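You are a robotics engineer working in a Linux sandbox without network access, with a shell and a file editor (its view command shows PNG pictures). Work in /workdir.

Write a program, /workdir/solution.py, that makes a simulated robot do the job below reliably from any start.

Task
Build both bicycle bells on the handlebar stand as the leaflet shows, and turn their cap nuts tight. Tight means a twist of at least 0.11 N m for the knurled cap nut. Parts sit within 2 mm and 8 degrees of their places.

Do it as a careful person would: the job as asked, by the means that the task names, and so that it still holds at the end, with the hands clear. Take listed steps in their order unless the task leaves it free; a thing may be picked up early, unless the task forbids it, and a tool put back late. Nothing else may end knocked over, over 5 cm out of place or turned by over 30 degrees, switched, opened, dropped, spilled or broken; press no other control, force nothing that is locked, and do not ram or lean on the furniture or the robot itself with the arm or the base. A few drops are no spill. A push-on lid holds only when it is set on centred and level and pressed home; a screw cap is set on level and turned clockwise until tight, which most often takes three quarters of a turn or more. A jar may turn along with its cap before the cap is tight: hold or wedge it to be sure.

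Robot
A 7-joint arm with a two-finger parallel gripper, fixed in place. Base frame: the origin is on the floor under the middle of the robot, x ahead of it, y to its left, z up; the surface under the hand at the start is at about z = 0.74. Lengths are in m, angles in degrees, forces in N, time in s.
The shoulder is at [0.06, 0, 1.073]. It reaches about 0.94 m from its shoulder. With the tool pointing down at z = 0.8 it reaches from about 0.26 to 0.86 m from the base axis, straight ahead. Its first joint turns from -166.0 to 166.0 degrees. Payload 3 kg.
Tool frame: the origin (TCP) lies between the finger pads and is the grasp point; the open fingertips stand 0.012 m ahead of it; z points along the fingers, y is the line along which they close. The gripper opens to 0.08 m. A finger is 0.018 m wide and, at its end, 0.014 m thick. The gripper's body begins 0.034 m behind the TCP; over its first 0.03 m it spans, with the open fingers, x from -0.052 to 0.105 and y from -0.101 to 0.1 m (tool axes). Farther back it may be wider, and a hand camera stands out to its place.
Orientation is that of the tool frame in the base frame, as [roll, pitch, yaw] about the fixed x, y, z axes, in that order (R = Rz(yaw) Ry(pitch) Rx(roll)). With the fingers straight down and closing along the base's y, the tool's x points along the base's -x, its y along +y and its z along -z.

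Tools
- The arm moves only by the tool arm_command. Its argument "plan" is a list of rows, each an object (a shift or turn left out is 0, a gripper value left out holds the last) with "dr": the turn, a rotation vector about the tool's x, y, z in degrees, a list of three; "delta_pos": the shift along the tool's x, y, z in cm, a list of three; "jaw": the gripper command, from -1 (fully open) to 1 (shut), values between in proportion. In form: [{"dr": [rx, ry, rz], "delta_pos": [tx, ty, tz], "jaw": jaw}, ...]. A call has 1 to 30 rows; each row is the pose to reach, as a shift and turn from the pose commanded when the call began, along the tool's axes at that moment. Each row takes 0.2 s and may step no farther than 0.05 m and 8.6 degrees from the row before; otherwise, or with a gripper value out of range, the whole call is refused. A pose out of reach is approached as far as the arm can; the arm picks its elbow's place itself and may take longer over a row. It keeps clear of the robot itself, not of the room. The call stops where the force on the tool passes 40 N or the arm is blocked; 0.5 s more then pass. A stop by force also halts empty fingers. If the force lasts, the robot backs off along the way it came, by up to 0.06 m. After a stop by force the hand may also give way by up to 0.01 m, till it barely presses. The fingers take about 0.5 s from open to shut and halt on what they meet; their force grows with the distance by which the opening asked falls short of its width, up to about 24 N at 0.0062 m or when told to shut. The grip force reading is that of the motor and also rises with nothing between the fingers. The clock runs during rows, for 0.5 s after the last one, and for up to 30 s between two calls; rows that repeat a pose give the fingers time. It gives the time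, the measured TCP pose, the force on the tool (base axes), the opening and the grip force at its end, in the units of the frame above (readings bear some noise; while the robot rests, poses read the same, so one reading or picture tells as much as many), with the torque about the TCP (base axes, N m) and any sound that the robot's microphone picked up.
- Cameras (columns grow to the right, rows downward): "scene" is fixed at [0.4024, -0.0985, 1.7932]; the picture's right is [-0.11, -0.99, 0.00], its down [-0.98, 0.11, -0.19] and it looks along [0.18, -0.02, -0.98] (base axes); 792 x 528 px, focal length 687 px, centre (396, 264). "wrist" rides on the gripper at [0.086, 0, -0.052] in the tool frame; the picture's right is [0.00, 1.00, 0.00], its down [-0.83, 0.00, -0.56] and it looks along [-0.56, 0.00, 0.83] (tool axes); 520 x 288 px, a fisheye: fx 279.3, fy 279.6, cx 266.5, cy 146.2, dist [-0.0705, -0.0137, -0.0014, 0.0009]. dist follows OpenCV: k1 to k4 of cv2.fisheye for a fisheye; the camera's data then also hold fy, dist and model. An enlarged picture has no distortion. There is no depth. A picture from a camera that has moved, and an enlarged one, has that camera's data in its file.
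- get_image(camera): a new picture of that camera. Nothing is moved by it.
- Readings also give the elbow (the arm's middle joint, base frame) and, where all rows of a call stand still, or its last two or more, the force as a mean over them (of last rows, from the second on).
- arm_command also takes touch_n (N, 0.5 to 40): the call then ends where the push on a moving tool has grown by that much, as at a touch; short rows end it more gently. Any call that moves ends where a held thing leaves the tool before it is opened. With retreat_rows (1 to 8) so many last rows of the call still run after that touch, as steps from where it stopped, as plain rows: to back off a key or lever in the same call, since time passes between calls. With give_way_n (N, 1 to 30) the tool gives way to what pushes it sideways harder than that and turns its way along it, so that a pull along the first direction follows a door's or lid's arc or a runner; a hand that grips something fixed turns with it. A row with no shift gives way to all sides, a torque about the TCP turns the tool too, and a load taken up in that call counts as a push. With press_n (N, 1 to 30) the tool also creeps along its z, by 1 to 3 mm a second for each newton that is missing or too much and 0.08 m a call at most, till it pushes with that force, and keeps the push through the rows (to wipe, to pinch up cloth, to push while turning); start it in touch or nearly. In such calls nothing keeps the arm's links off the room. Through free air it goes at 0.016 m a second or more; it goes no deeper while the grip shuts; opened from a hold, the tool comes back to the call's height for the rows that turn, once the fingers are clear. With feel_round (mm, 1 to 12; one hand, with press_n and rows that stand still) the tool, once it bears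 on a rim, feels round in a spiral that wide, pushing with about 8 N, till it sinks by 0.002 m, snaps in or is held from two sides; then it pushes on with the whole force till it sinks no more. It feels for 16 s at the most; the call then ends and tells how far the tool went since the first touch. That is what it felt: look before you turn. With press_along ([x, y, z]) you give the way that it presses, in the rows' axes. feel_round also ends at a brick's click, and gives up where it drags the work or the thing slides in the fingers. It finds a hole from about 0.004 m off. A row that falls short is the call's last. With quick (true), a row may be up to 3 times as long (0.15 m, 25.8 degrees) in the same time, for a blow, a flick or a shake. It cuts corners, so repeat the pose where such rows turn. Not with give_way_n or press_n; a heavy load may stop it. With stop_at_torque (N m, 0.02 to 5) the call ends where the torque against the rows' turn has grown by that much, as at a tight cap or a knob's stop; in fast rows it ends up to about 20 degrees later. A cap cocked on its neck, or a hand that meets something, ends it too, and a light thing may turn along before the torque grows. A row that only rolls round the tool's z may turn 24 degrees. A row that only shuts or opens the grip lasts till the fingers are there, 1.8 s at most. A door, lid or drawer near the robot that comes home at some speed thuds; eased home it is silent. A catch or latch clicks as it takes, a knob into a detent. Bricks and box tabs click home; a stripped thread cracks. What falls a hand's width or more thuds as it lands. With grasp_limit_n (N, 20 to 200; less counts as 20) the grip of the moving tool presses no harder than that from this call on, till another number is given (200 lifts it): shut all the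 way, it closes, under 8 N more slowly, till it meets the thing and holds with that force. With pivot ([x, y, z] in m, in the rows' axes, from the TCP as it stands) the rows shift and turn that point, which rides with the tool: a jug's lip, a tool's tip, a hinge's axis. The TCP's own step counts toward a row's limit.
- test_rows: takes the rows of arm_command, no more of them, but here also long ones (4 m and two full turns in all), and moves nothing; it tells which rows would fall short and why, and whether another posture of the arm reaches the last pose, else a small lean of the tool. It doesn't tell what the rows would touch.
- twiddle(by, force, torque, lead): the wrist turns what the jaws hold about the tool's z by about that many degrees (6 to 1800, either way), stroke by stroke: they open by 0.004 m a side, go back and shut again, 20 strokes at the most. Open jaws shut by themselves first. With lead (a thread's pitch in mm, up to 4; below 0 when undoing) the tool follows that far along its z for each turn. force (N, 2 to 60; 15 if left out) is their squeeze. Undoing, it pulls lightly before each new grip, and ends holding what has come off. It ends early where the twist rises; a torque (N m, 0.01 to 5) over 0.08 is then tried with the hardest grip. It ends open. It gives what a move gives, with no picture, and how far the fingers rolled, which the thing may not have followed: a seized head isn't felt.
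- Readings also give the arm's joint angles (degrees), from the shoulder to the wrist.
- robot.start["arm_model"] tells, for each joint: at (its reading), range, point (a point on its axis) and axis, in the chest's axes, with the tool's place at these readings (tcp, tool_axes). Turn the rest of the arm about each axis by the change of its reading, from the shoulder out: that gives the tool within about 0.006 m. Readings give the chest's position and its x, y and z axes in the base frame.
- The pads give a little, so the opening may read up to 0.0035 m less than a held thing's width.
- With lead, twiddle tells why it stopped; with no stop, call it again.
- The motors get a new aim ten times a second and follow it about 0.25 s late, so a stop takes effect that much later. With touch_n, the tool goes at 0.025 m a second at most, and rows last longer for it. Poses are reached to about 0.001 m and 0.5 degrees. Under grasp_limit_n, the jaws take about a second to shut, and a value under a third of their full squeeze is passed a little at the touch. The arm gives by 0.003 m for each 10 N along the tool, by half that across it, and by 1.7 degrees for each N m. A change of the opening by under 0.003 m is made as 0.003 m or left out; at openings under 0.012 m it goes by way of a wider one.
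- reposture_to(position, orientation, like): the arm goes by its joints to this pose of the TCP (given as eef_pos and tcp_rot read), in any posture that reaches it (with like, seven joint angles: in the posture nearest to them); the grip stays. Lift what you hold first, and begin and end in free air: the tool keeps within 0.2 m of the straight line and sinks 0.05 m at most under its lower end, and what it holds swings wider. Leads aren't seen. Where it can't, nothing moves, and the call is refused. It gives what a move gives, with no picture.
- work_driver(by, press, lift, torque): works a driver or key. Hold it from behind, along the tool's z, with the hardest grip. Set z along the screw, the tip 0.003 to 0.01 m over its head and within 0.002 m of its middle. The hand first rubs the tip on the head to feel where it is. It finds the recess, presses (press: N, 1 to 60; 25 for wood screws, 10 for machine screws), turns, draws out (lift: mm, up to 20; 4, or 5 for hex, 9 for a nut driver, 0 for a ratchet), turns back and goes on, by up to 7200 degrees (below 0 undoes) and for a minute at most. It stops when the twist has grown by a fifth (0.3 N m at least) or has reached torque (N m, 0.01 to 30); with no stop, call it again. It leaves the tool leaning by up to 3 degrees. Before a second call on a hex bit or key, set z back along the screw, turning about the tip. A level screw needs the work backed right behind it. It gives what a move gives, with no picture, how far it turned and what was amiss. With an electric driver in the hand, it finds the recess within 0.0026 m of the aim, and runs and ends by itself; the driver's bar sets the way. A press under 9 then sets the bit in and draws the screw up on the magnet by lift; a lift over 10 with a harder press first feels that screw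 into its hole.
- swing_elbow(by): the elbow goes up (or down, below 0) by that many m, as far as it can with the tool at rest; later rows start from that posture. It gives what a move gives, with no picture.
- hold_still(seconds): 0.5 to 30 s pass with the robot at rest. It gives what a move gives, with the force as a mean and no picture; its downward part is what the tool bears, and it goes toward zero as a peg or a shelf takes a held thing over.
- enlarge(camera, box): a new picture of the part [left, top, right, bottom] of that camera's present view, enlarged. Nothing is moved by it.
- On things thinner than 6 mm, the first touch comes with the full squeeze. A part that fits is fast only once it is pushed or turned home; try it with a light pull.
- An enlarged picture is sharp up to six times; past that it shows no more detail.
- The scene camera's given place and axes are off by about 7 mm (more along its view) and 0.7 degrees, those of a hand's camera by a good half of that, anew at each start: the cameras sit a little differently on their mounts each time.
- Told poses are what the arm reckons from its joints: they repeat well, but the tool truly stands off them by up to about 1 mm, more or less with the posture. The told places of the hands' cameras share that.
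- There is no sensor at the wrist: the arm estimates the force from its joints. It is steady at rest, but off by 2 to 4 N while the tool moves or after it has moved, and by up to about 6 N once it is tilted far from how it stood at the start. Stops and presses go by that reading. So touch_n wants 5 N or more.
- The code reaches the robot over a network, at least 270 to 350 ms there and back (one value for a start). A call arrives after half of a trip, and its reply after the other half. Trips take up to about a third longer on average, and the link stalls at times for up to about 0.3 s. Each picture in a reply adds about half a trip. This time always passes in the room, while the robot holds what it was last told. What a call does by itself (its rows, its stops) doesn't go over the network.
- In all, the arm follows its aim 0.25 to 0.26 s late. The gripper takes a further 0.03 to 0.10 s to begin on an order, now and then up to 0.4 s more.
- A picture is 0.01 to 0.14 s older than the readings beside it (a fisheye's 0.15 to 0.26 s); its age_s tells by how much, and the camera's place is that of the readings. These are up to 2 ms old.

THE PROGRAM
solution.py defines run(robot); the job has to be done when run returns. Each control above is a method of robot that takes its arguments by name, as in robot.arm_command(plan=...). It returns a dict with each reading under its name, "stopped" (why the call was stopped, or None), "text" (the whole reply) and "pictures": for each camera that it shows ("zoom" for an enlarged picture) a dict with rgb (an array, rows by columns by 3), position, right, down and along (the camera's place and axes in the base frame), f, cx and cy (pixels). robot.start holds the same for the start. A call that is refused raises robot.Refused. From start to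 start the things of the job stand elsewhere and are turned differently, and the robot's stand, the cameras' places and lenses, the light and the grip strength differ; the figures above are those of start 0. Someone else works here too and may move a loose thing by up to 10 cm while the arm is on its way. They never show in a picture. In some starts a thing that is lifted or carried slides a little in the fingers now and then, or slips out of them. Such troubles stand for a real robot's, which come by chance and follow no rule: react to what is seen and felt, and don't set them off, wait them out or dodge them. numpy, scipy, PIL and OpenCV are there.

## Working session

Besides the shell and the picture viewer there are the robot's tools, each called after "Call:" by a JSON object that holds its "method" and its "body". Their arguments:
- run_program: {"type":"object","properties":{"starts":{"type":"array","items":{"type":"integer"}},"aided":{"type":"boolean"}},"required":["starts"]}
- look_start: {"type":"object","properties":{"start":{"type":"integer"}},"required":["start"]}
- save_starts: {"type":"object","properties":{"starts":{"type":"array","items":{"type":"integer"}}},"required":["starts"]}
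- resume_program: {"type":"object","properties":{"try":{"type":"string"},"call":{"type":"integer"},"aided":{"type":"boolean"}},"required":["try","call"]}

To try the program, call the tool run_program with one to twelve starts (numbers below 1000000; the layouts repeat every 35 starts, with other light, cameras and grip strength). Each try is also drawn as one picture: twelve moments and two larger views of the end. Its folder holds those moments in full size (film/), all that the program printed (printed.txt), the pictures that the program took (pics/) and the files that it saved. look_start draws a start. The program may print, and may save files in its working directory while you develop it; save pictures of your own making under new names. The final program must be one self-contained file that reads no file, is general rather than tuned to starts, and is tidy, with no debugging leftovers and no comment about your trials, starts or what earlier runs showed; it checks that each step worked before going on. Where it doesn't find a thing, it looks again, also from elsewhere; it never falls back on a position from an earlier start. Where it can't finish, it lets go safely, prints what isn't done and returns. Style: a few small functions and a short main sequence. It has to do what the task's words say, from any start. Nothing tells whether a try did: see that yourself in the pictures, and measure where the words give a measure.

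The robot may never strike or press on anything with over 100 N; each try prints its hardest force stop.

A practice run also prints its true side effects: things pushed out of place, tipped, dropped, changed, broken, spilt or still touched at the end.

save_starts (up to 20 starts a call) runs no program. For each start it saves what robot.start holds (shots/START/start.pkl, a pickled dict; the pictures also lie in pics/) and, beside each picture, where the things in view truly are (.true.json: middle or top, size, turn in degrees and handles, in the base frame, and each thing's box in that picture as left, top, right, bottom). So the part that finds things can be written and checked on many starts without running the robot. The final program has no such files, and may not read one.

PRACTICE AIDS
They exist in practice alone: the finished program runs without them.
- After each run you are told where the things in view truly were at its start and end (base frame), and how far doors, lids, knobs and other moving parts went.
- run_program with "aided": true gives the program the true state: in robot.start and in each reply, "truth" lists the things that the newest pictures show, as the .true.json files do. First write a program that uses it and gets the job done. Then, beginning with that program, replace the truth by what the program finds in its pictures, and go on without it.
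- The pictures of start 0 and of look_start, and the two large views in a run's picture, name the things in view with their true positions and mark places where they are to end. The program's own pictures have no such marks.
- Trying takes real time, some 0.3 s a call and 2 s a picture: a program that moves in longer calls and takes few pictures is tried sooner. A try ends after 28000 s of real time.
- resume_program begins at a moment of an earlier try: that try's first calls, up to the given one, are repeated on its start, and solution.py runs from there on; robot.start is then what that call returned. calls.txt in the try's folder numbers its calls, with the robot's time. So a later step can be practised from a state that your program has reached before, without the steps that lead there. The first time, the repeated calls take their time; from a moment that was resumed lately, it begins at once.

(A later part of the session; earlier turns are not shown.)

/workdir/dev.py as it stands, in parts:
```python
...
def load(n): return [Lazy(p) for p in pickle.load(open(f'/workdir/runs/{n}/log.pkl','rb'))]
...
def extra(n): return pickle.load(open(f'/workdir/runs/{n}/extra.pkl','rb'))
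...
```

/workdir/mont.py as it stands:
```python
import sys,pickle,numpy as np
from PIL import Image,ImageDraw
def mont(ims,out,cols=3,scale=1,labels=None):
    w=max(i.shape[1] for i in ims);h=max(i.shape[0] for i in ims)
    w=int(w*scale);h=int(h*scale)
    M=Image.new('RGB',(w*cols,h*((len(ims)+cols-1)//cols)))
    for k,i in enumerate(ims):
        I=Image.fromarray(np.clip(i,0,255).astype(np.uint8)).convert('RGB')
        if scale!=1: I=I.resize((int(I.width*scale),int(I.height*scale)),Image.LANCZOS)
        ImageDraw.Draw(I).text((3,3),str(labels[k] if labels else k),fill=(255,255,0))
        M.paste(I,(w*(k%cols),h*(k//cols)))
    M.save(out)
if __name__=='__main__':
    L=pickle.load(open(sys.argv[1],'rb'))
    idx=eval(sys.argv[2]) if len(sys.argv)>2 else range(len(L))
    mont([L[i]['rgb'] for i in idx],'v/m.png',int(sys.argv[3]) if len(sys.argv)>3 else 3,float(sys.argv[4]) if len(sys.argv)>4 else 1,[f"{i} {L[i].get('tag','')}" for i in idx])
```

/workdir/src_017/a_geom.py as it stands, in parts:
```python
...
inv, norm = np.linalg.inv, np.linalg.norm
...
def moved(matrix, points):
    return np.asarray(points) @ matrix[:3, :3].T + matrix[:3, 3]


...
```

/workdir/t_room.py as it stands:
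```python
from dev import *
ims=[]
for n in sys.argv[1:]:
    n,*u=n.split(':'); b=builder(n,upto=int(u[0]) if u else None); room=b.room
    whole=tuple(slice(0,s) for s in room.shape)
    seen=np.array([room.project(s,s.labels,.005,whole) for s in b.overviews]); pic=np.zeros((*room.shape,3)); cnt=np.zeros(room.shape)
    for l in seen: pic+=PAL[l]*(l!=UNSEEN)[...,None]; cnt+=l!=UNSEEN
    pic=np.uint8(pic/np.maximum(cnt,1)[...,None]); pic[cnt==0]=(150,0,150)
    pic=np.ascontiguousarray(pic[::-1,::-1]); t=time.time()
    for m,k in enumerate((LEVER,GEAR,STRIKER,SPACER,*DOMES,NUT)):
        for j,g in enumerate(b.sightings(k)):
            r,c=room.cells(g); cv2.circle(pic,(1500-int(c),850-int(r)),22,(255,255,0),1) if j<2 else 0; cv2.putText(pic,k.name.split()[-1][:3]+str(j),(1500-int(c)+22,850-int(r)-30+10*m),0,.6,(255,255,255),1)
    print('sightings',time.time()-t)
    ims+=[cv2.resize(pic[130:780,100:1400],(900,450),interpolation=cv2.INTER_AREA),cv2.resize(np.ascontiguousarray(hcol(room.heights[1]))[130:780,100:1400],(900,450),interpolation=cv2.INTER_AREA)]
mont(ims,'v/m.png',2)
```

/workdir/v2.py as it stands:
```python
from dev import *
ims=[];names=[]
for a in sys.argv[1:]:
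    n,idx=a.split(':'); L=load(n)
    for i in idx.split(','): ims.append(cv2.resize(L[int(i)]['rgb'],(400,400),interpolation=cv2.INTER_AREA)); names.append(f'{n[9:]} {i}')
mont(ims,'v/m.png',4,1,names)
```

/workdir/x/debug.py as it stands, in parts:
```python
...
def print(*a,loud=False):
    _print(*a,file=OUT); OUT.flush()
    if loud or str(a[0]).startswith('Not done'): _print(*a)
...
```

```bash
cd /workdir && cat src/c_parts.py src/g_eye.py src/f_arm.py
```

```text
# Where the pads may take a part: the middle between them, their distance, half the extent of what they touch, the
# turns about the part's axis, and the lowest height for the fingertips on its seat (None if it isn't seated so).
Grip = collections.namedtuple("Grip", "centre width half_x half_z yaws floor")


def round_grip(height, width, half_z, floor):
    return [Grip((0, 0, height), width, 0.5, half_z, range(0, 360, 6), floor)]


class Kind:
    """A kind of part. Its z axis runs up through its hole, as it sits in the finished bell.

    paints gives the area in square millimetres that each paint shows from above; turns tells in how many ways
    the part fits its seat, 0 for a round one.
    """

    def __init__(self, name, solids, paints, grips, turns=0):
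        self.name, self.solids, self.paints, self.grips, self.turns = name, solids, paints, grips, turns
        self.corners = np.concatenate([solid.corners for solid in solids])
        self.surface = np.concatenate([self.corners] + [solid.creases[::3, :3] for solid in solids])
        self.middle = (self.corners.min(axis=0) + self.corners.max(axis=0)) / 2
        self.size = np.ptp(self.corners, axis=0).max()


def toothed(radius, low, high, teeth, paint):
    """A gear wheel: a disc with the outlines of its teeth as creases."""
    turns = (np.arange(teeth)[:, None] + (-0.33, -0.12, 0.12, 0.33)) * 2 * np.pi / teeth
    radii, rims = radius + np.array([0, 1, 1, 0]), [ring(radius, low), ring(radius, high)]
    tops = np.stack([radii * np.cos(turns), radii * np.sin(turns), high - 0.4 + 0 * turns], axis=2)
    return Solid(np.vstack(rims), paint, [*tops, *(tops - (high - low - 0.8) * Z)], 0.5)


def rectangle(x0, x1, half_width):
    return [(x0, -half_width), (x1, -half_width), (x1, half_width), (x0, half_width)]


def dome(name, paint):
    profile = [(29.2, 0), (29.25, 6), (28.6, 11), (26.4, 15), (22, 18), (17, 20), (11, 21.3), (3.5, 21.7)]
    shell = Solid(np.vstack([ring(*step) for step in profile]), paint, [ring(27.8, 0)], 1.2)
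    from_inside = hole(2.7, 20.6, 0.25)
    from_inside.sunk = -21 * MM
    return Kind(name, [shell, hole(2.7, 21.7, 0.25), from_inside], {paint: 2700}, round_grip(5, 58, 3, -2))


LEVER = Kind("thumb lever", [
    block((-34.15, -22.05), (-7.05, 7.05), (0, 15.9), PALE, 1.8), slab(rectangle(-23, -3, 3.5), 0, 2.8, PALE),
    slab([(3, -2.25), (21.3, -4.85), (21.3, 4.85), (3, 2.25)], 0, 2.8, PALE),
    turned([(5, 0), (5, 6.7)], PALE), hole(2.22, 6.7), hole(2.22, 0)], {PALE: 480},
    [Grip((-28.1, 0, 8), 14, 4, 4, (0, 180), 0), Grip((-6.4, 0, 2), 55.4, 3.5, 2, (90, 270), None)], turns=1)
GEAR = Kind("gear", [toothed(10, 4.1, 8.05, 26, BLUE), turned([(3.4, 0), (3.4, 4.1)], BLUE), hole(2.23, 8.05), hole(2.23, 0)],
            {BLUE: 380}, round_grip(6, 20.3, 1.8, 3.2))
STRIKER = Kind("striker", [
    slab(rectangle(-21, 21, 5.95), 4.9, 6.9, MIRROR), turned([(4.3, 0), (4.3, 5)], MIRROR),
    turned([(6.55, 4.9), (6.55, 8.3)], MIRROR), hole(2.75, 8.3), hole(2.75, 0),
    *[turned([(r, 6.9), (r, top)], paint, (x, 0)) for x in (-17, 17) for r, top, paint in ((5.15, 8.45, YELLOW), (1.95, 9.3, MIRROR))]],
    {PALE: 350, YELLOW: 130},
    [*[Grip((x, 0, 5.9), 12, 7.5, 1, (0, 180), 2.7) for x in (-13, 13)], Grip((0, 0, 6.8), 44, 2, 1.6, (90, 270), None)], turns=2)
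SPACER = Kind("spacer", [turned([(5.65, 0), (6.03, 0.4), (6.03, 7.7), (5.65, 8.1)], DARK, sharp=False), hole(2.76, 8.1), hole(2.76, 0)],
              {DARK: 140}, round_grip(4.05, 12, 3, 0.7))
DOMES = [dome("red dome", RED), dome("brass dome", YELLOW)]
NUT = Kind("cap nut", [turned([(7.72, 0), (7.72, 8.45), (6.05, 11.45), (0.1, 13)], MIRROR), hole(2.6, 0)],
           {PALE: 130, DARK: 70}, round_grip(5.5, 15.2, 3, 1.5))

# The stand's x axis runs along its bar; the levers point to -y. A bell's origin is the middle of its plate.
BELLS = [shift(x * MM, 0, 67.4 * MM) for x in (-55.05, 55.05)]
LEVER_SEAT = shift(0, -17.08 * MM) @ turn(Z, 56.7)
GEAR_SEAT = shift(14.66 * MM, 5.27 * MM)


def bell_base():
    def at(seat, x=0, y=0):
        return tuple(moved(seat, (x * MM, y * MM, 0))[:2] / MM)
    return [turned([(26.03, -2.9), (26.03, 0)], DARK, spacing=1),
            slab([at(LEVER_SEAT, *corner) for corner in rectangle(-20.8, -6, 7.9)], -2.9, 0, DARK),
            turned([(4, 0), (4, 3.8)], PALE), turned([(2.5, 0), (2.5, 33.6), (1.3, 35.6)], MIRROR),
            *[turned([(2, 0), (2, top - 0.8), (1.4, top)], MIRROR, at(seat)) for seat, top in ((LEVER_SEAT, 9.2), (GEAR_SEAT, 8.7))],
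            *[turned([(1.5, 0), (1.5, 3.5)], DARK, at(LEVER_SEAT, -16, y)) for y in (-6.5, 6.5)]]


def placed(solids, where):
    """Copies of the solids at another pose."""
    copies = [copy.copy(solid) for solid in solids]
    for solid in copies:
        solid.corners, solid.planes, solid.normals = moved(where, solid.corners), solid.planes @ inv(where), solid.normals @ where[:3, :3].T
        solid.creases = np.hstack([moved(where, solid.creases[:, :3]), solid.creases[:, 3:] @ where[:3, :3].T])
    return copies


STAND = [block((-110, 110), (-45, 45), (0, 15.5), BLUE, 2, spacing=3),
         *[block((x - 6, x + 6), (-15, 15), (10, 66), BLUE, 2, spacing=3) for x in (-99.2, 99.2)],
         *placed([turned([(11, -115), (11, 115)], MIRROR, spacing=30)], shift(z=50 * MM) @ turn(Y, 90))]
BELL_BASES = [placed(bell_base(), bell) for bell in BELLS]
WHOLE_STAND = Kind("stand", STAND + BELL_BASES[0] + BELL_BASES[1], {BLUE: 0}, [], turns=1)


def fingers(opening):
    """Both fingers in the tool's axes: the pad, the steel behind it and the shank."""
    def piece(paint, side, *sections):
        corners = [(x, side * (opening / MM / 2 + y), z) for half, z, *ys in sections for y in ys for x in (-half, half)]
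        return Solid(corners, paint)
    return [piece(paint, side, *sections) for side in (-1, 1) for paint, *sections in (
        (DARK, (9.07, 10.85, 0.2, 9.46), (9.07, -4.5, 0.2, 9.5)), (PALE, (9.07, 10.85, 9.46, 14.25), (9.07, -4.5, 9.5, 14.5)),
        (PALE, (9.07, -4.5, 8.3, 15.5), (10.5, -25, 15, 29)))]


# ---------------------------------------------------------------- the hand camera

def camera_pose(picture):
    left, _, right = np.linalg.svd(np.array([picture[axis] for axis in ("right", "down", "along")]).T)
    return pose(picture["position"], left @ right)


class Shot:
    """An enlarged picture with its paints and the poses of camera and tool."""

    def __init__(self, picture, eye):
        self.smooth = cv2.GaussianBlur(np.float32(picture["rgb"]), (0, 0), 0.8)
        self.focal, self.centre = picture["f"], np.array([picture["cx"], picture["cy"]]) - 0.5
        self.told, self.fingers = camera_pose(picture), fingers(eye.arm.opening)
        self.locate(eye)
        colour = table_colour(self.smooth)
        eye.table = eye.table if colour is None else colour
        self.labels = paint_labels(self.smooth, eye.table)
        self.labels[self.silhouette(self.fingers, self.tool, MM)] = UNSEEN

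    def locate(self, eye):
        self.tool = self.told @ inv(eye.told_mount)
        self.camera = self.tool @ eye.mount

    def silhouette(self, solids, where, margin=0.0):
        mask, to_camera = np.zeros(self.labels.shape, np.uint8), inv(self.camera) @ where
        for solid in solids:
            if moved(to_camera, solid.corners)[:, 2].max() > 0.01:
                cv2.fillConvexPoly(mask, cv2.convexHull(corner_pixels(self, solid, to_camera)), 1, shift=4)
        reach = int(min(margin * self.focal / max(norm(to_camera[:3, 3]), 0.05), 20)) + 1
        return grow(mask, reach) > 0

    def struck_out(self, mask):
        shot = copy.copy(self)
        shot.labels = np.where(mask | self.silhouette(self.fingers, self.tool, 2.5 * MM), UNSEEN, self.labels).astype(np.uint8)
        return shot

    def without(self, solids, where):
        """The shot with all that lies within the solids' outlines struck out."""
        return self.struck_out(self.silhouette(solids, where, 2 * MM))

    def beside(self, solids, where):
        """The shot with the solids' own paints struck out, so that what lies on them remains."""
        to_camera = inv(self.camera) @ where
        drawing = painted(self, [solid for solid in solids if moved(to_camera, solid.corners)[:, 2].min() > 0.01], to_camera, 1, (0, 0), len(self.labels))
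        own = [(grow(np.uint8(drawing == paint), 6) > 0) & ((self.labels == paint) | (paint >= MIRROR)) for paint in range(PALE, GLINT + 1)]
        return self.struck_out(np.any(own, axis=0))


class Eye:
    """The hand camera: where it is told to sit on the tool, and where it is found to sit."""

    def __init__(self, arm):
        self.arm, self.lens, self.table = arm, arm.robot.start["pictures"]["wrist"], np.array([-0.245, -0.12, 4.4])
        self.told_mount = self.mount = inv(arm.tool) @ camera_pose(self.lens)
        self.mounts = []

    def take(self, point=None, span=1.0):
        """A picture that spans so many metres around a point, or the widest one."""
        lens, (rows, columns) = self.lens, self.lens["rgb"].shape[:2]
        seen = Z if point is None else moved(inv(self.arm.tool @ self.mount), point)
        at = cv2.fisheye.distortPoints((seen[:2] / max(seen[2], 0.01))[None, None], np.array(
            [[lens["f"], 0, lens["cx"]], [0, lens["fy"], lens["cy"]], [0, 0, 1.0]]), np.array(lens["dist"], float))[0, 0]
        half = np.clip(lens["f"] * np.arctan(span / 2 / norm(seen)), columns / 12, rows / 2)
        x, y = np.clip(at, (half, half / 2), (columns - half, rows - half / 2))
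        box = [float(edge) for edge in (x - half, y - half / 2, x + half, y + half / 2)]
        shot = Shot(self.arm.robot.enlarge(camera="wrist", box=box)["pictures"]["zoom"], self)
        self.mounts.append(inv(self.arm.tool) @ shot.told)
        self.arm.tool = shot.tool
        return shot

    def average_told_mount(self):
        steps = [inv(self.told_mount) @ mount for mount in self.mounts]
        self.told_mount = self.told_mount @ nudge(np.median([np.r_[step[:3, 3], rotvec(step)] for step in steps], axis=0))


def mount_by_fingers(shots, told):
    """The camera's rough mount, from pictures of the fingers."""
    def fitted(start):
        x, share = fit([(shot, shot.fingers, ()) for shot in shots], lambda x: [inv(start @ shift(*x))] * len(shots),
                       [3 * MM, 3 * MM, 6 * MM], (3, 2.5, 2, 1.5, 1, 1))
        return start @ shift(*x), share
    return best_fit(fitted(told @ shift(*offset)) for offset in grid(range(-9, 10, 3), range(-9, 10, 3), (-8, 0, 8)) * MM)[0]


def mount_by_stand(shots, finger_shots, mount, stand):
    """Fits mount and stand together; the shots show one bell, then the other. Returns the share of edges seen, and both poses."""
    scenes = [(shot, WHOLE_STAND.solids, [(shot.fingers, inv(stand) @ shot.tool)]) for shot in shots]
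    hands = [(shot, shot.fingers, ()) for shot in finger_shots]

    def place(x):
        return [inv(shot.tool @ mount @ nudge(x[:6])) @ stand @ nudge(x[6:]) for shot in shots] + [inv(mount @ nudge(x[:6]))] * len(hands)

    for spread, reaches in (([0.01] * 6 + [10, 10, 3, 0.1, 0.1, 30], (8, 6, 4, 3, 2)),
                            ([2, 2, 2, 7, 7, 7, 3, 3, 3, 1, 1, 10], (3, 2, 1.5, 1)), ([2, 2, 2, 7, 7, 7, 3, 3, 3, 1, 1, 10], (1.5, 1, 0.7, 0.5))):
        x, _ = fit(scenes + hands, place, np.array(spread) / 1000, reaches)
        mount, stand = mount @ nudge(x[:6]), stand @ nudge(x[6:])
    bells = [(shot, BELL_BASES[int((inv(stand) @ shot.tool)[0, 3] > 0)], blockers) for shot, _, blockers in scenes]
    return fit(bells, place, [1e-5] * 12, [0.5])[1], mount, stand
# ---------------------------------------------------------------- the arm

FULLY_OPEN = 0.08
DOWN = turn(Y, 180)


def spins(axis, point, radians):
    """Poses of turns about one line, one for each angle."""
    cross = np.cross(np.eye(3), axis)
    result = np.tile(np.eye(4), (len(radians), 1, 1))
    result[:, :3, :3] += np.sin(radians)[:, None, None] * cross + (1 - np.cos(radians))[:, None, None] * (cross @ cross)
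    result[:, :3, 3] = point - result[:, :3, :3] @ point
    return result


class Joints:
    """The arm's joints. The elbow is kept on top, because the tool's small errors change with the posture."""

    def __init__(self, start):
        model, chest = start["arm_model"], pose(start["chest position"], np.array(start["chest axes"]).T)
        self.zero, self.limits, self.points = np.array(model["at"]), np.array(model["range"]), moved(chest, model["point"])
        self.axes = np.array(model["axis"]) @ chest[:3, :3].T
        self.axes /= norm(self.axes, axis=1)[:, None]
        self.tool, self.shoulder = chest @ pose(model["tcp"], np.array(model["tool_axes"]).T), self.points[0]
        self.limits[[3, 5], 0] = 28, 6

    def chain(self, angles):
        """For rows of joint angles: the tool's poses and each joint's axis and point."""
        so_far, axes, points = np.tile(np.eye(4), (len(angles), 1, 1)), [], []
        for axis, point, change in zip(self.axes, self.points, np.radians(angles - self.zero).T):
            axes.append(so_far[:, :3, :3] @ axis)
            points.append(so_far[:, :3, :3] @ point + so_far[:, :3, 3])
            so_far = so_far @ spins(axis, point, change)
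        return so_far @ self.tool, np.stack(axes, axis=1), np.stack(points, axis=1)

    def descend(self, tools, swivel, wrist):
        """Joint angles that reach the poses with the third joint at swivel, and their room to the limits in degrees."""
        angles, free = np.tile([0.0, 30, swivel, 100, wrist, 50, 0], (len(tools), 1)), [0, 1, 3, 4, 5]
        angles[:, 0] = bearing((tools[:, :3, 3] - 0.15 * tools[:, :3, 2] - self.shoulder).T) - 0.6 * swivel
        for _ in range(12):
            now, axes, points = self.chain(angles)
            miss = np.hstack([tools[:, :3, 3] - now[:, :3, 3], 0.2 * (tools[:, :3, 2] - now[:, :3, 2])])
            slopes = np.dstack([np.cross(axes, now[:, None, :3, 3] - points), 0.2 * np.cross(axes, now[:, None, :3, 2])])[:, free]
            step = np.linalg.solve(slopes @ slopes.transpose(0, 2, 1) + 2e-5 * np.eye(5), slopes @ miss[..., None])[..., 0]
            angles[:, free] += np.degrees(step * 0.5 / np.maximum(abs(step).max(axis=1, keepdims=True), 0.5))
        roll = np.degrees(np.arctan2(*[(now[:, :3, k] * tools[:, :3, 0]).sum(axis=1) for k in (1, 0)]))
        middle = self.limits[6].mean()
        angles[:, 6] = (roll - middle + 180) % 360 - 180 + middle
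        room = np.minimum(angles - self.limits[:, 0], self.limits[:, 1] - angles).min(axis=1)
        return angles, np.where(norm(miss, axis=1) < 0.5 * MM, room, -99)

    def solve(self, tools):
        """Joint angles for tool poses and how awkward each posture is: 0 for an easy one, infinite if out of reach."""
        tools = np.reshape(tools, (-1, 4, 4))
        best, strain = np.zeros((len(tools), 7)), np.full(len(tools), np.inf)
        for swivel, wrist in ((0, 0), (25, -90), (-25, 90), (50, -100), (-50, 100)):
            todo = np.flatnonzero(strain > abs(swivel) / 40)
            angles, room = self.descend(tools[todo], swivel, wrist)
            cost = np.where(room > 0, abs(swivel) / 40 + np.maximum(0, 1 - room / 10) ** 2 * 2, np.inf)
            better = cost < strain[todo]
            best[todo[better]], strain[todo[better]] = angles[better], cost[better]
        return best, strain

    def facing(self, azimuth, radius, height, lean=0.0):
        """A tool pose at a distance from the shoulder's axis; the fingers point down and lean outward by so many degrees."""
        return shift(*self.shoulder[:2]) @ turn(Z, azimuth) @ shift(radius, 0, height) @ turn(Y, -lean) @ DOWN


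class Arm:
    """Moves the tool and keeps the newest readings."""

    def __init__(self, robot):
        self.robot, self.joints, self.jaw = robot, Joints(robot.start), -1.0
        self.note(robot.start)

    def note(self, reply):
        self.tool = pose(reply["eef_pos"], Rotation.from_euler("xyz", reply["tcp_rot"], degrees=True).as_matrix())
        self.angles, self.opening, self.reply = np.array(reply["joint angles"]), reply["grip_width"], reply
        return not reply["stopped"]

    def rows(self, ways, **options):
        plan = [{"delta_pos": list(100 * way[:3]), "dr": list(np.degrees(way[3:])), "jaw": self.jaw} for way in ways]
        return self.note(self.robot.arm_command(plan=plan, **options))

    def move(self, target, speed=0.15, **options):
        """A straight move; tells whether it ran without a stop."""
        while True:
            step = inv(self.tool) @ target
            way = np.r_[step[:3, 3], rotvec(step)]
            count = int(max(norm(way[:3]) / (0.2 * speed), np.degrees(norm(way[3:])) / 8)) + 1
            if count < 30:
                return self.rows([way * min(k / count, 1) for k in range(1, count + 2)], **options)
            if not self.rows([way * k / max(count, 31) for k in range(1, 31)], **options):
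                return False
            if norm((inv(self.tool) @ target)[:3, 3]) > norm(way[:3]) - MM and norm(way[3:]) < 1:
                return False

    def travel(self, target, angles=None, splits=2):
        """A move by the joints through free air; one that is too wide for the robot is made in halves."""
        angles = self.joints.solve(target)[0][0] if angles is None else angles
        orientation = Rotation.from_matrix(target[:3, :3]).as_euler("xyz", degrees=True)
        try:
            return self.note(self.robot.reposture_to(position=list(target[:3, 3]), orientation=list(orientation), like=list(angles)))
        except self.robot.Refused as refusal:
            print("  REFUSED", str(refusal)[:150], self.angles, angles.round())  #D
            halfway = (self.angles + angles) / 2
            return (splits > 0 and self.travel(self.joints.chain(halfway[None])[0][0], halfway, splits - 1)
                    and self.travel(target, angles, splits - 1))

    def set_jaws(self, opening):
        self.jaw = float(np.clip(1 - 2 * opening / FULLY_OPEN, -1, 1))
        self.rows([np.zeros(6)] * 2)
```

```bash
cd /workdir && export OMP_NUM_THREADS=1 OPENBLAS_NUM_THREADS=1 && python t_room.py 017_start61:59 017_start48:100 017_start67:112; python - <<'E'
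from dev import *
for n in ('017_start61','017_start48','017_start67'):
    L=load(n); print(n,[(i,int(p['t'])) for i,p in enumerate(L) if abs(p['f']-497)<8 and p['tcp'][0][2]>1])
E
```

```text
sightings 3.021528959274292
sightings 4.315343379974365
sightings 3.269569158554077
017_start61 [(0, 3), (10, 55), (11, 58), (12, 61), (13, 63), (14, 66), (15, 69), (16, 71), (45, 285), (46, 287), (47, 290), (48, 292), (49, 295), (50, 298), (51, 300), (52, 304), (53, 307), (54, 309), (55, 312), (56, 314), (57, 317), (58, 320), (82, 519), (83, 522), (84, 524), (85, 527), (86, 530), (87, 532), (88, 535), (119, 776), (120, 779), (121, 782), (122, 785), (123, 788), (124, 791), (125, 794), (126, 799), (127, 801), (128, 804), (129, 806), (130, 809), (131, 811), (132, 813)]
017_start48 [(0, 2), (10, 55), (11, 58), (12, 61), (13, 63), (14, 66), (15, 68), (16, 72), (83, 580), (84, 582), (85, 585), (86, 587), (87, 590), (88, 592), (89, 595), (127, 936), (128, 938), (129, 941), (130, 944), (131, 946), (132, 949), (133, 951), (175, 1277), (176, 1280), (177, 1283), (178, 1286), (179, 1289), (180, 1292), (181, 1295), (190, 1356), (191, 1358), (192, 1361), (193, 1363), (194, 1366), (195, 1368), (196, 1370)]
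017_start67 [(0, 3), (1, 5), (11, 57), (12, 60), (13, 62), (14, 65), (15, 67), (16, 70), (17, 72), (69, 432), (70, 434), (71, 437), (72, 439), (73, 442), (74, 445), (75, 447), (95, 581), (96, 584), (97, 586), (98, 589), (99, 592), (100, 594), (101, 597), (142, 912), (143, 915), (144, 918), (145, 921), (146, 924), (147, 927), (148, 930), (163, 1076), (164, 1079), (165, 1081), (166, 1083), (167, 1086), (168, 1088), (169, 1091), (206, 1525), (207, 1528), (208, 1531), (209, 1534), (210, 1536), (211, 1539), (212, 1541)]
```

View /workdir/v/m.png

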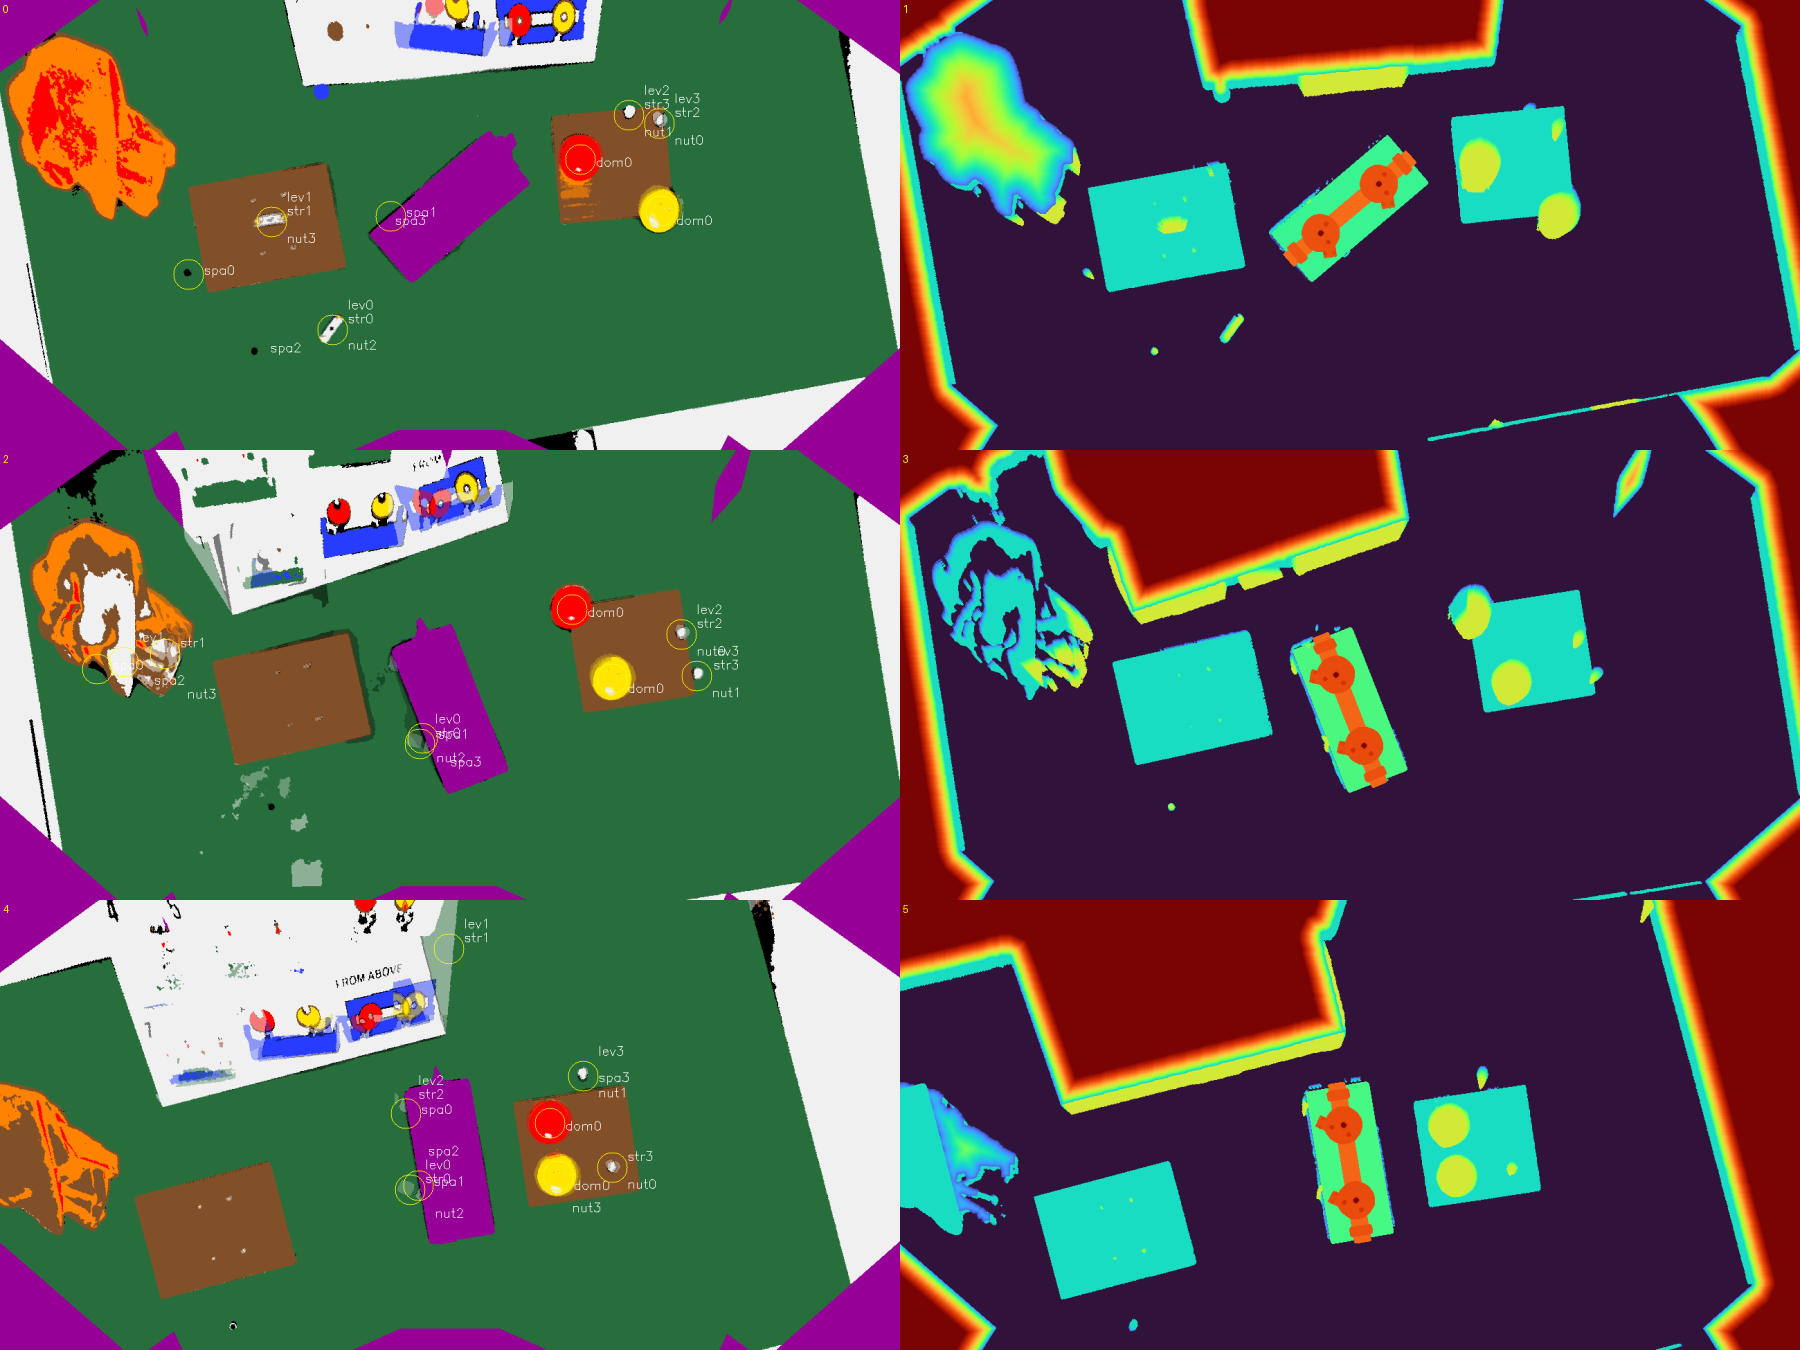

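```bash
cd /workdir && export OMP_NUM_THREADS=1 OPENBLAS_NUM_THREADS=1 && cat drops.py; head -3 runs/017_start61/calls.txt; grep -n "left the tool" runs/017_start61/calls.txt | cut -c1-300; sed -n 128,140p runs/017_start61/calls.txt | cut -c1-260
```

```text
import sys,re,glob
for f in sorted(glob.glob('runs/%s_start*/trace.txt'%sys.argv[1])):
    L=open(f).read().split('\n'); kind=g=tg=inh=None
    for i,l in enumerate(L):
        if 'examine' in l: kind=l.split('examine')[1].split('[')[0].strip(); t=re.search(r'tilt (\d+)',l).group(1)
        if 'grasp cost' in l: g=l.split('grasp cost')[1]
        if 'gripped' in l: tg=int(l.split()[0]); w=l.split('gripped')[1].split()[0]; inh=''
        if 'in hand' in l: inh=l.split('in hand')[1]
        if 'held thing left' in l and 'STOP' in l:
            ts=int(re.search(r't=(\d+)',l).group(1)); nx=[x for x in L[i+1:] if 'examine' in x or 'Not done' in x][:1]
            print(f[9:-10],kind,t,'|',g.strip(),'| w',w,'| +%ds'%(ts-tg),'|',inh.strip()[:34],'|',re.sub(r'\[.*?\] share','',nx[0].split('examine')[-1],1)[:70] if nx else '')
1 3.2 s reposture_to
2 3.5 s enlarge
3 7.3 s reposture_to
128 277.4 s arm_command
129 278.9 s arm_command
130 280.8 s arm_command
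131 282.4 s arm_command
132 285.0 s reposture_to
133 285.4 s enlarge
134 287.6 s reposture_to
135 288.0 s enlarge
136 290.2 s reposture_to
137 290.5 s enlarge
138 292.7 s reposture_to
139 293.1 s enlarge
140 295.3 s reposture_to
```

```bash
cd /workdir && export OMP_NUM_THREADS=1 OPENBLAS_NUM_THREADS=1 && cat > dropmap.py <<'E'
from dev import *
import re
for f in sorted(glob.glob('runs/01[4-9]_start*/trace.txt')+glob.glob('runs/02*_start*/trace.txt')):
    T=open(f).read().split('\n'); n=f.split('/')[1]
    if not any('held thing left' in l for l in T): continue
    S=extra(n)['stand']; calls=[l.split() for l in open(f'runs/{n}/calls.txt')]
    def pos(l): return np.array([float(v) for v in re.findall(r'\[(.*?)\]',l)[-1].split()])
    def gap(p): q=abs(moved(inv(S),p))[:2]-(.11,.045); return norm(np.maximum(q,0))*1000
    for i,l in enumerate(T):
        if 'examine' in l: kind=l.split('examine')[1].split('[')[0].strip(); p0=pos(l)
        if 'gripped' in l: tg=int(l.split()[0])
        if 'held thing left' in l and 'STOP' in l:
            ts=int(re.search(r't=(\d+)',l).group(1)); j=[k for k in range(i,len(T)) if 'grasp cost' in T[k]][:1]
            p1=pos([x for x in T[:j[0]] if 'examine' in x][-1]) if j else p0*np.nan
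            c=min(calls,key=lambda c:abs(float(c[1])-ts))
            print(n[:3],n[9:],kind.ljust(12),'+%2ds'%(ts-tg),c[3][:6],'moved %3.0f'%(norm(p1-p0)*1000),'stand gap before %3.0f after %3.0f'%(gap(p0),gap(p1)))
E
python dropmap.py
```

```text
014 0 thumb lever  + 9s repost moved 402 stand gap before 397 after   4
014 28 spacer       + 2s arm_co moved   1 stand gap before 231 after 230
014 28 spacer       + 5s arm_co moved  66 stand gap before 230 after 248
015 0 gear         +10s repost moved 239 stand gap before 253 after 462
015 0 gear         +11s repost moved 148 stand gap before 462 after 417
015 0 gear         + 5s arm_co moved   1 stand gap before 417 after 417
015 1 cap nut      + 9s repost moved 244 stand gap before 295 after 147
015 1 cap nut      + 6s arm_co moved  66 stand gap before 204 after 147
015 1 cap nut      + 6s arm_co moved  50 stand gap before 147 after 135
015 10 cap nut      + 7s repost moved 200 stand gap before 207 after  35
015 28 striker      + 4s arm_co moved   5 stand gap before 251 after 249
015 28 cap nut      +17s arm_co moved  34 stand gap before 103 after 127
015 28 cap nut      + 8s repost moved  73 stand gap before 232 after 163
015 34 cap nut      + 8s repost moved 141 stand gap before 187 after  51
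015 4 gear         + 6s arm_co moved   3 stand gap before  95 after  98
015 4 gear         + 8s repost moved  81 stand gap before  98 after  22
015 4 cap nut      + 2s arm_co moved   0 stand gap before 310 after 310
015 8 striker      +10s repost moved 188 stand gap before 254 after  77
015 8 spacer       + 2s arm_co moved   6 stand gap before 303 after 308
015 8 spacer       + 5s arm_co moved   1 stand gap before 308 after 308
016 46 gear         + 9s repost moved 171 stand gap before 194 after  25
016 46 gear         + 7s repost moved  93 stand gap before 179 after  93
016 46 red dome     + 5s arm_co moved   2 stand gap before 174 after 176
016 49 thumb lever  + 7s repost moved  82 stand gap before 127 after  87
016 49 cap nut      + 8s repost moved 266 stand gap before 188 after  24
017 47 spacer       + 8s repost moved 213 stand gap before 189 after  34
017 52 thumb lever  + 3s arm_co moved  39 stand gap before  60 after  62
017 52 thumb lever  + 9s repost moved 227 stand gap before 146 after 321
017 52 striker      + 7s repost moved 152 stand gap before 200 after  48
017 52 striker      + 8s repost moved 116 stand gap before  48 after 157
017 52 striker      + 8s repost moved 145 stand gap before 157 after  13
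017 52 cap nut      + 2s arm_co moved  29 stand gap before  78 after  60
017 58 striker      + 9s repost moved  16 stand gap before 126 after 110
017 61 gear         + 5s arm_co moved 182 stand gap before 122 after   0
017 67 cap nut      + 8s repost moved 191 stand gap before 165 after  23
017 68 spacer       +10s repost moved 116 stand gap before 218 after 103
017 68 red dome     + 5s arm_co moved   1 stand gap before  74 after  73
```

```bash
cd /workdir && export OMP_NUM_THREADS=1 OPENBLAS_NUM_THREADS=1 && sed -n 1,200p runs/017_start52/trace.txt | cut -c1-150 | grep -v "off \[\|bell share\|down miss\|seating\|pre-grasp\|insert miss" | sed -n 1,75p; cat v1.py; python v2.py 017_start52:56,57,58,59,71,72,73,74
```

```text
stand [0.94, 0.88, 0.94, 0.88]
calibration [0.59, 0.35]
  86 #18 examine thumb lever [0.454 0.435 0.75 ] share 0.77 agree 0.90 tilt 0 [0.447 0.427 0.747] R 3.7
  86 #18  grasp cost 9.5 own 2.5 False w 55 lean 0 pitch 0 [-0.  0. 11.]
  98 #19  gripped 53.9 F [-1.7  1.7  1.5]
  STOP t=101 stopped in row 10: the held thing left the tool; the commanded pose is now the measured one
 112 #21 examine thumb lever [0.447 0.427 0.747] share 0.67 agree 0.93 tilt 89 [0.446 0.388 0.746] R 3.5
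 122 #23 examine thumb lever [0.446 0.388 0.746] share 0.66 agree 0.92 tilt 90 [0.446 0.388 0.745] R 3.5
 122 #23  grasp cost 18.4 own 2.1 False w 55 lean 30 pitch 120 [-7. -0. 10.]
 144 #24  gripped 53.9 F [ 0.2 -0.3 -0.2]
 147 #25  in hand share 0.70 [-0.   0.3  0.1] [-0.  -0.8  0.2]
 178 #27 examine thumb lever [0.632 0.083 0.75 ] share 0.72 agree 0.92 tilt 89 [0.634 0.084 0.745] R 3.7
 178 #27  grasp cost 12.9 own 2.1 False w 55 lean 41 pitch 48 [-7.  0. 10.]
 196 #28  gripped 53.9 F [ 0.3 -0.5  0.7]
 198 #29  in hand share 0.59 [-1.  -0.3  1.2] [-0.2  0.  -0.6]
 222 #31 examine thumb lever [ 0.64  -0.006  0.754] share 0.75 agree 0.93 tilt 0 [ 0.642 -0.014  0.747] R 3.6
 222 #31  grasp cost 0.3 own 0.1 True w 14 lean 0 pitch 0 [ 0. -0.  6.]
 236 #32  gripped 13.3 F [0.1 0.2 0. ]
 239 #33  in hand share 0.58 [-0.   0.2 -0.2] [ 0.5 -0.5  0.2]
 252 #34  in hand share 0.76 [-0.  -0.1  0.2] [ 0.1  0.4 -0. ]
  STOP t=263 stopped in row 3: it sank and bears again, or is held from two sides; the commanded pose is now the measured one
 263 #35  felt miss [ 0.  -0.1 -0. ] F [0.  0.1 1. ]
 263 #36  in hand share 0.80 [ 0.   0.2 -0.1] [-0.5  0.3  0.7]
 267 #37  seated share 0.81 [0.  0.1 0. ] [ 0.1 -0.1  1.2]
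 281 #39 examine thumb lever [0.455 0.437 0.75 ] share 0.00 agree 0.00 tilt 174 [0.421 0.437 0.832] R -0.2
 295 #41 examine thumb lever [0.515 0.564 0.75 ] share 0.71 agree 0.93 tilt 90 [0.529 0.563 0.745] R 3.4
 295 #41  grasp cost 18.3 own 2.0 False w 57 lean 12 pitch 78 rough
 309 #42  gripped 55.6 F [-0.2  1.   1.3]
 312 #43  in hand share 0.69 [ 0.  -0.9 -0.1] [ 0.4 -0.3  0.6]
  STOP t=318 the held thing left the tool; the commanded pose is now the measured one
 352 #52 examine thumb lever [0.347 0.54  0.75 ] share 0.18 agree -0.03 tilt 35 [0.355 0.543 0.759] R 0.7
 365 #54 examine thumb lever [0.335 0.704 0.75 ] share 0.55 agree 0.56 tilt 24 [0.341 0.69  0.757] R 2.5
 365 #54  grasp cost 15.1 own 3.7 False w 13 lean 0 pitch 24 rough
 384 #55  gripped 0.0 F [-1.2  0.5  1.1]
 397 #57 examine thumb lever [0.341 0.69  0.757] share 0.33 agree 0.51 tilt 44 [0.338 0.697 0.75 ] R 1.9
 410 #59 examine thumb lever [0.338 0.697 0.75 ] share 0.36 agree 0.39 tilt 16 [0.343 0.696 0.756] R 1.8
 424 #61 examine thumb lever [0.335 0.704 0.75 ] share 0.31 agree 0.61 tilt 49 [0.34  0.698 0.75 ] R 1.7
 436 #63 examine thumb lever [0.347 0.54  0.75 ] share 0.19 agree -0.06 tilt 38 [0.35  0.545 0.759] R 0.7
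 475 #72 examine thumb lever [0.334 0.708 0.75 ] share 0.32 agree 0.57 tilt 40 [0.338 0.696 0.753] R 1.8
 486 #74 examine thumb lever [0.338 0.696 0.753] share 0.68 agree 0.74 tilt 159 [0.339 0.699 0.744] R 3.4
 486 #74  grasp cost 29.8 own 3.3 False w 20 lean 12 pitch 148 rough
 510 #75  gripped 8.8 F [0.2 0.7 2.1]
 512 #76  in hand share 0.27 [0.1 0.3 0.4] [-2.4  0.5  1.3]
 538 #78 examine thumb lever [0.182 0.582 0.768] share 0.69 agree 0.92 tilt 0 [0.173 0.558 0.747] R 3.5
 549 #80 examine thumb lever [0.173 0.558 0.747] share 0.67 agree 0.93 tilt 1 [0.173 0.558 0.747] R 3.5
 549 #80  grasp cost 1.0 own 0.8 True w 14 lean 4 pitch 4 [-0.  0.  6.]
 561 #81  gripped 13.3 F [-0.9  0.2  3.1]
 564 #82  in hand share 0.67 [-0.  -0.1 -0.1] [-0.6 -0.5  0.3]
 573 #83  in hand share 0.68 [ 0.2 -0.1  2.9] [ 0.4 -2.3 -0.1]
 578 #85  in hand share 0.75 [-0.   0.   0.2] [-0.2  0.4 -0.1]
 583 #86  seated share 0.80 [ 0.1 -0.2  0.5] [ 0.1 -0.4  0.4]
 598 #88 examine gear [0.296 0.47  0.75 ] share 0.51 agree 0.81 tilt 1 [0.295 0.471 0.743] R 4.0
 598 #88  grasp cost 0.9 own 0.7 True w 20 lean 1 pitch 0 [-0.  0. 10.]
 614 #89  gripped 18.2 F [-1.8  1.   1.3]
 616 #90  in hand share 0.56 [ 0.  -0.1 -0.1] [-0.1 -0.3  0.1]
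 626 #91  in hand share 0.56 [ 0.  0. -0.] [-0.   0.1  0.1]
 631 #93  in hand share 0.53 [ 0.  -0.  -0.1] [ 0.3 -0.2  0.6]
 635 #94  seated share 0.60 [ 0.1 -0.   0. ] [ 0.4 -0.2  2.9]
 656 #96 examine gear [0.492 0.479 0.75 ] share 0.55 agree 0.81 tilt 33 [0.492 0.48  0.744] R 4.0
 656 #96  grasp cost 7.9 own 0.4 False w 20 lean 8 pitch 40 [-4.  0.  9.]
 674 #97  gripped 18.9 F [0.3 0.7 1.8]
 677 #98  in hand share 0.69 [ 0.  -0.1 -0.5] [ 1.2  0.8 -0.1]
 700 #100 examine gear [0.183 0.581 0.745] share 0.57 agree 0.80 tilt 0 [0.184 0.582 0.743] R 4.1
 700 #100  grasp cost 0.9 own 0.7 True w 20 lean 0 pitch 0 [-0. -0. 10.]
 714 #101  gripped 18.5 F [-1.7  0.9  0. ]
 716 #102  in hand share 0.48 [ 0.  -0.1 -0.3] [ 0.1 -0.1  0. ]
 726 #103  in hand share 0.59 [ 0. -0. -0.] [-0.1 -0.1 -0.1]
 731 #105  in hand share 0.53 [ 0. -0.  0.] [-0.1 -0.   0.3]
 735 #106  seated share 0.47 [-0.1 -0.  -0.2] [ 0.2  1.4 -1.9]
 748 #108 examine striker [0.349 0.541 0.75 ] share 0.67 agree 0.82 tilt 0 [0.348 0.538 0.754] R 4.0
 748 #108  grasp cost 0.6 own 0.4 True w 12 lean 0 pitch 0 [-0. -0. 10.]
 763 #109  gripped 10.9 F [-0.8  2.2  0.9]
 765 #110  in hand share 0.76 [ 0.  -0.1 -0. ] [-0.2  0.1  0.1]
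  STOP t=770 the held thing left the tool; the commanded pose is now the measured one
  NOTE t=770 heard: thud
from dev import *
def pair(L,i,size=360):
    s=shot_of(L[i]); f=L[i]['fits'][-1]; k=KINDS[f[0]]; T=inv(f[4])@f[2]
    u=pixels(s,moved(T,k.corners)); c=(u.min(0)+u.max(0))/2; h=int((u.max(0)-u.min(0)).max()/2+25)
    cut=lambda im,kk=1: cv2.resize(cv2.getRectSubPix(np.ascontiguousarray(im),(2*h*kk,2*h*kk),tuple(map(float,(c+.5)*kk-.5))),(size,size),interpolation=cv2.INTER_AREA if kk>1 else cv2.INTER_CUBIC)
    return [cut(s.rgb),cut(overlay(s,[(k.solids,T,[(s.fingers,inv(f[2])@s.tool)])],2),2),cut(PAL[s.labels])]
if __name__=='__main__':
    ims=[];names=[]
    for a in sys.argv[1:]:
        n,idx=a.split(':'); L=load(n)
        for i in idx.split(','): ims+=pair(L,int(i),300); names+=[f'{n[-3:]} {i}','','']
    mont(ims,'v/m.png',6,1,names)
```

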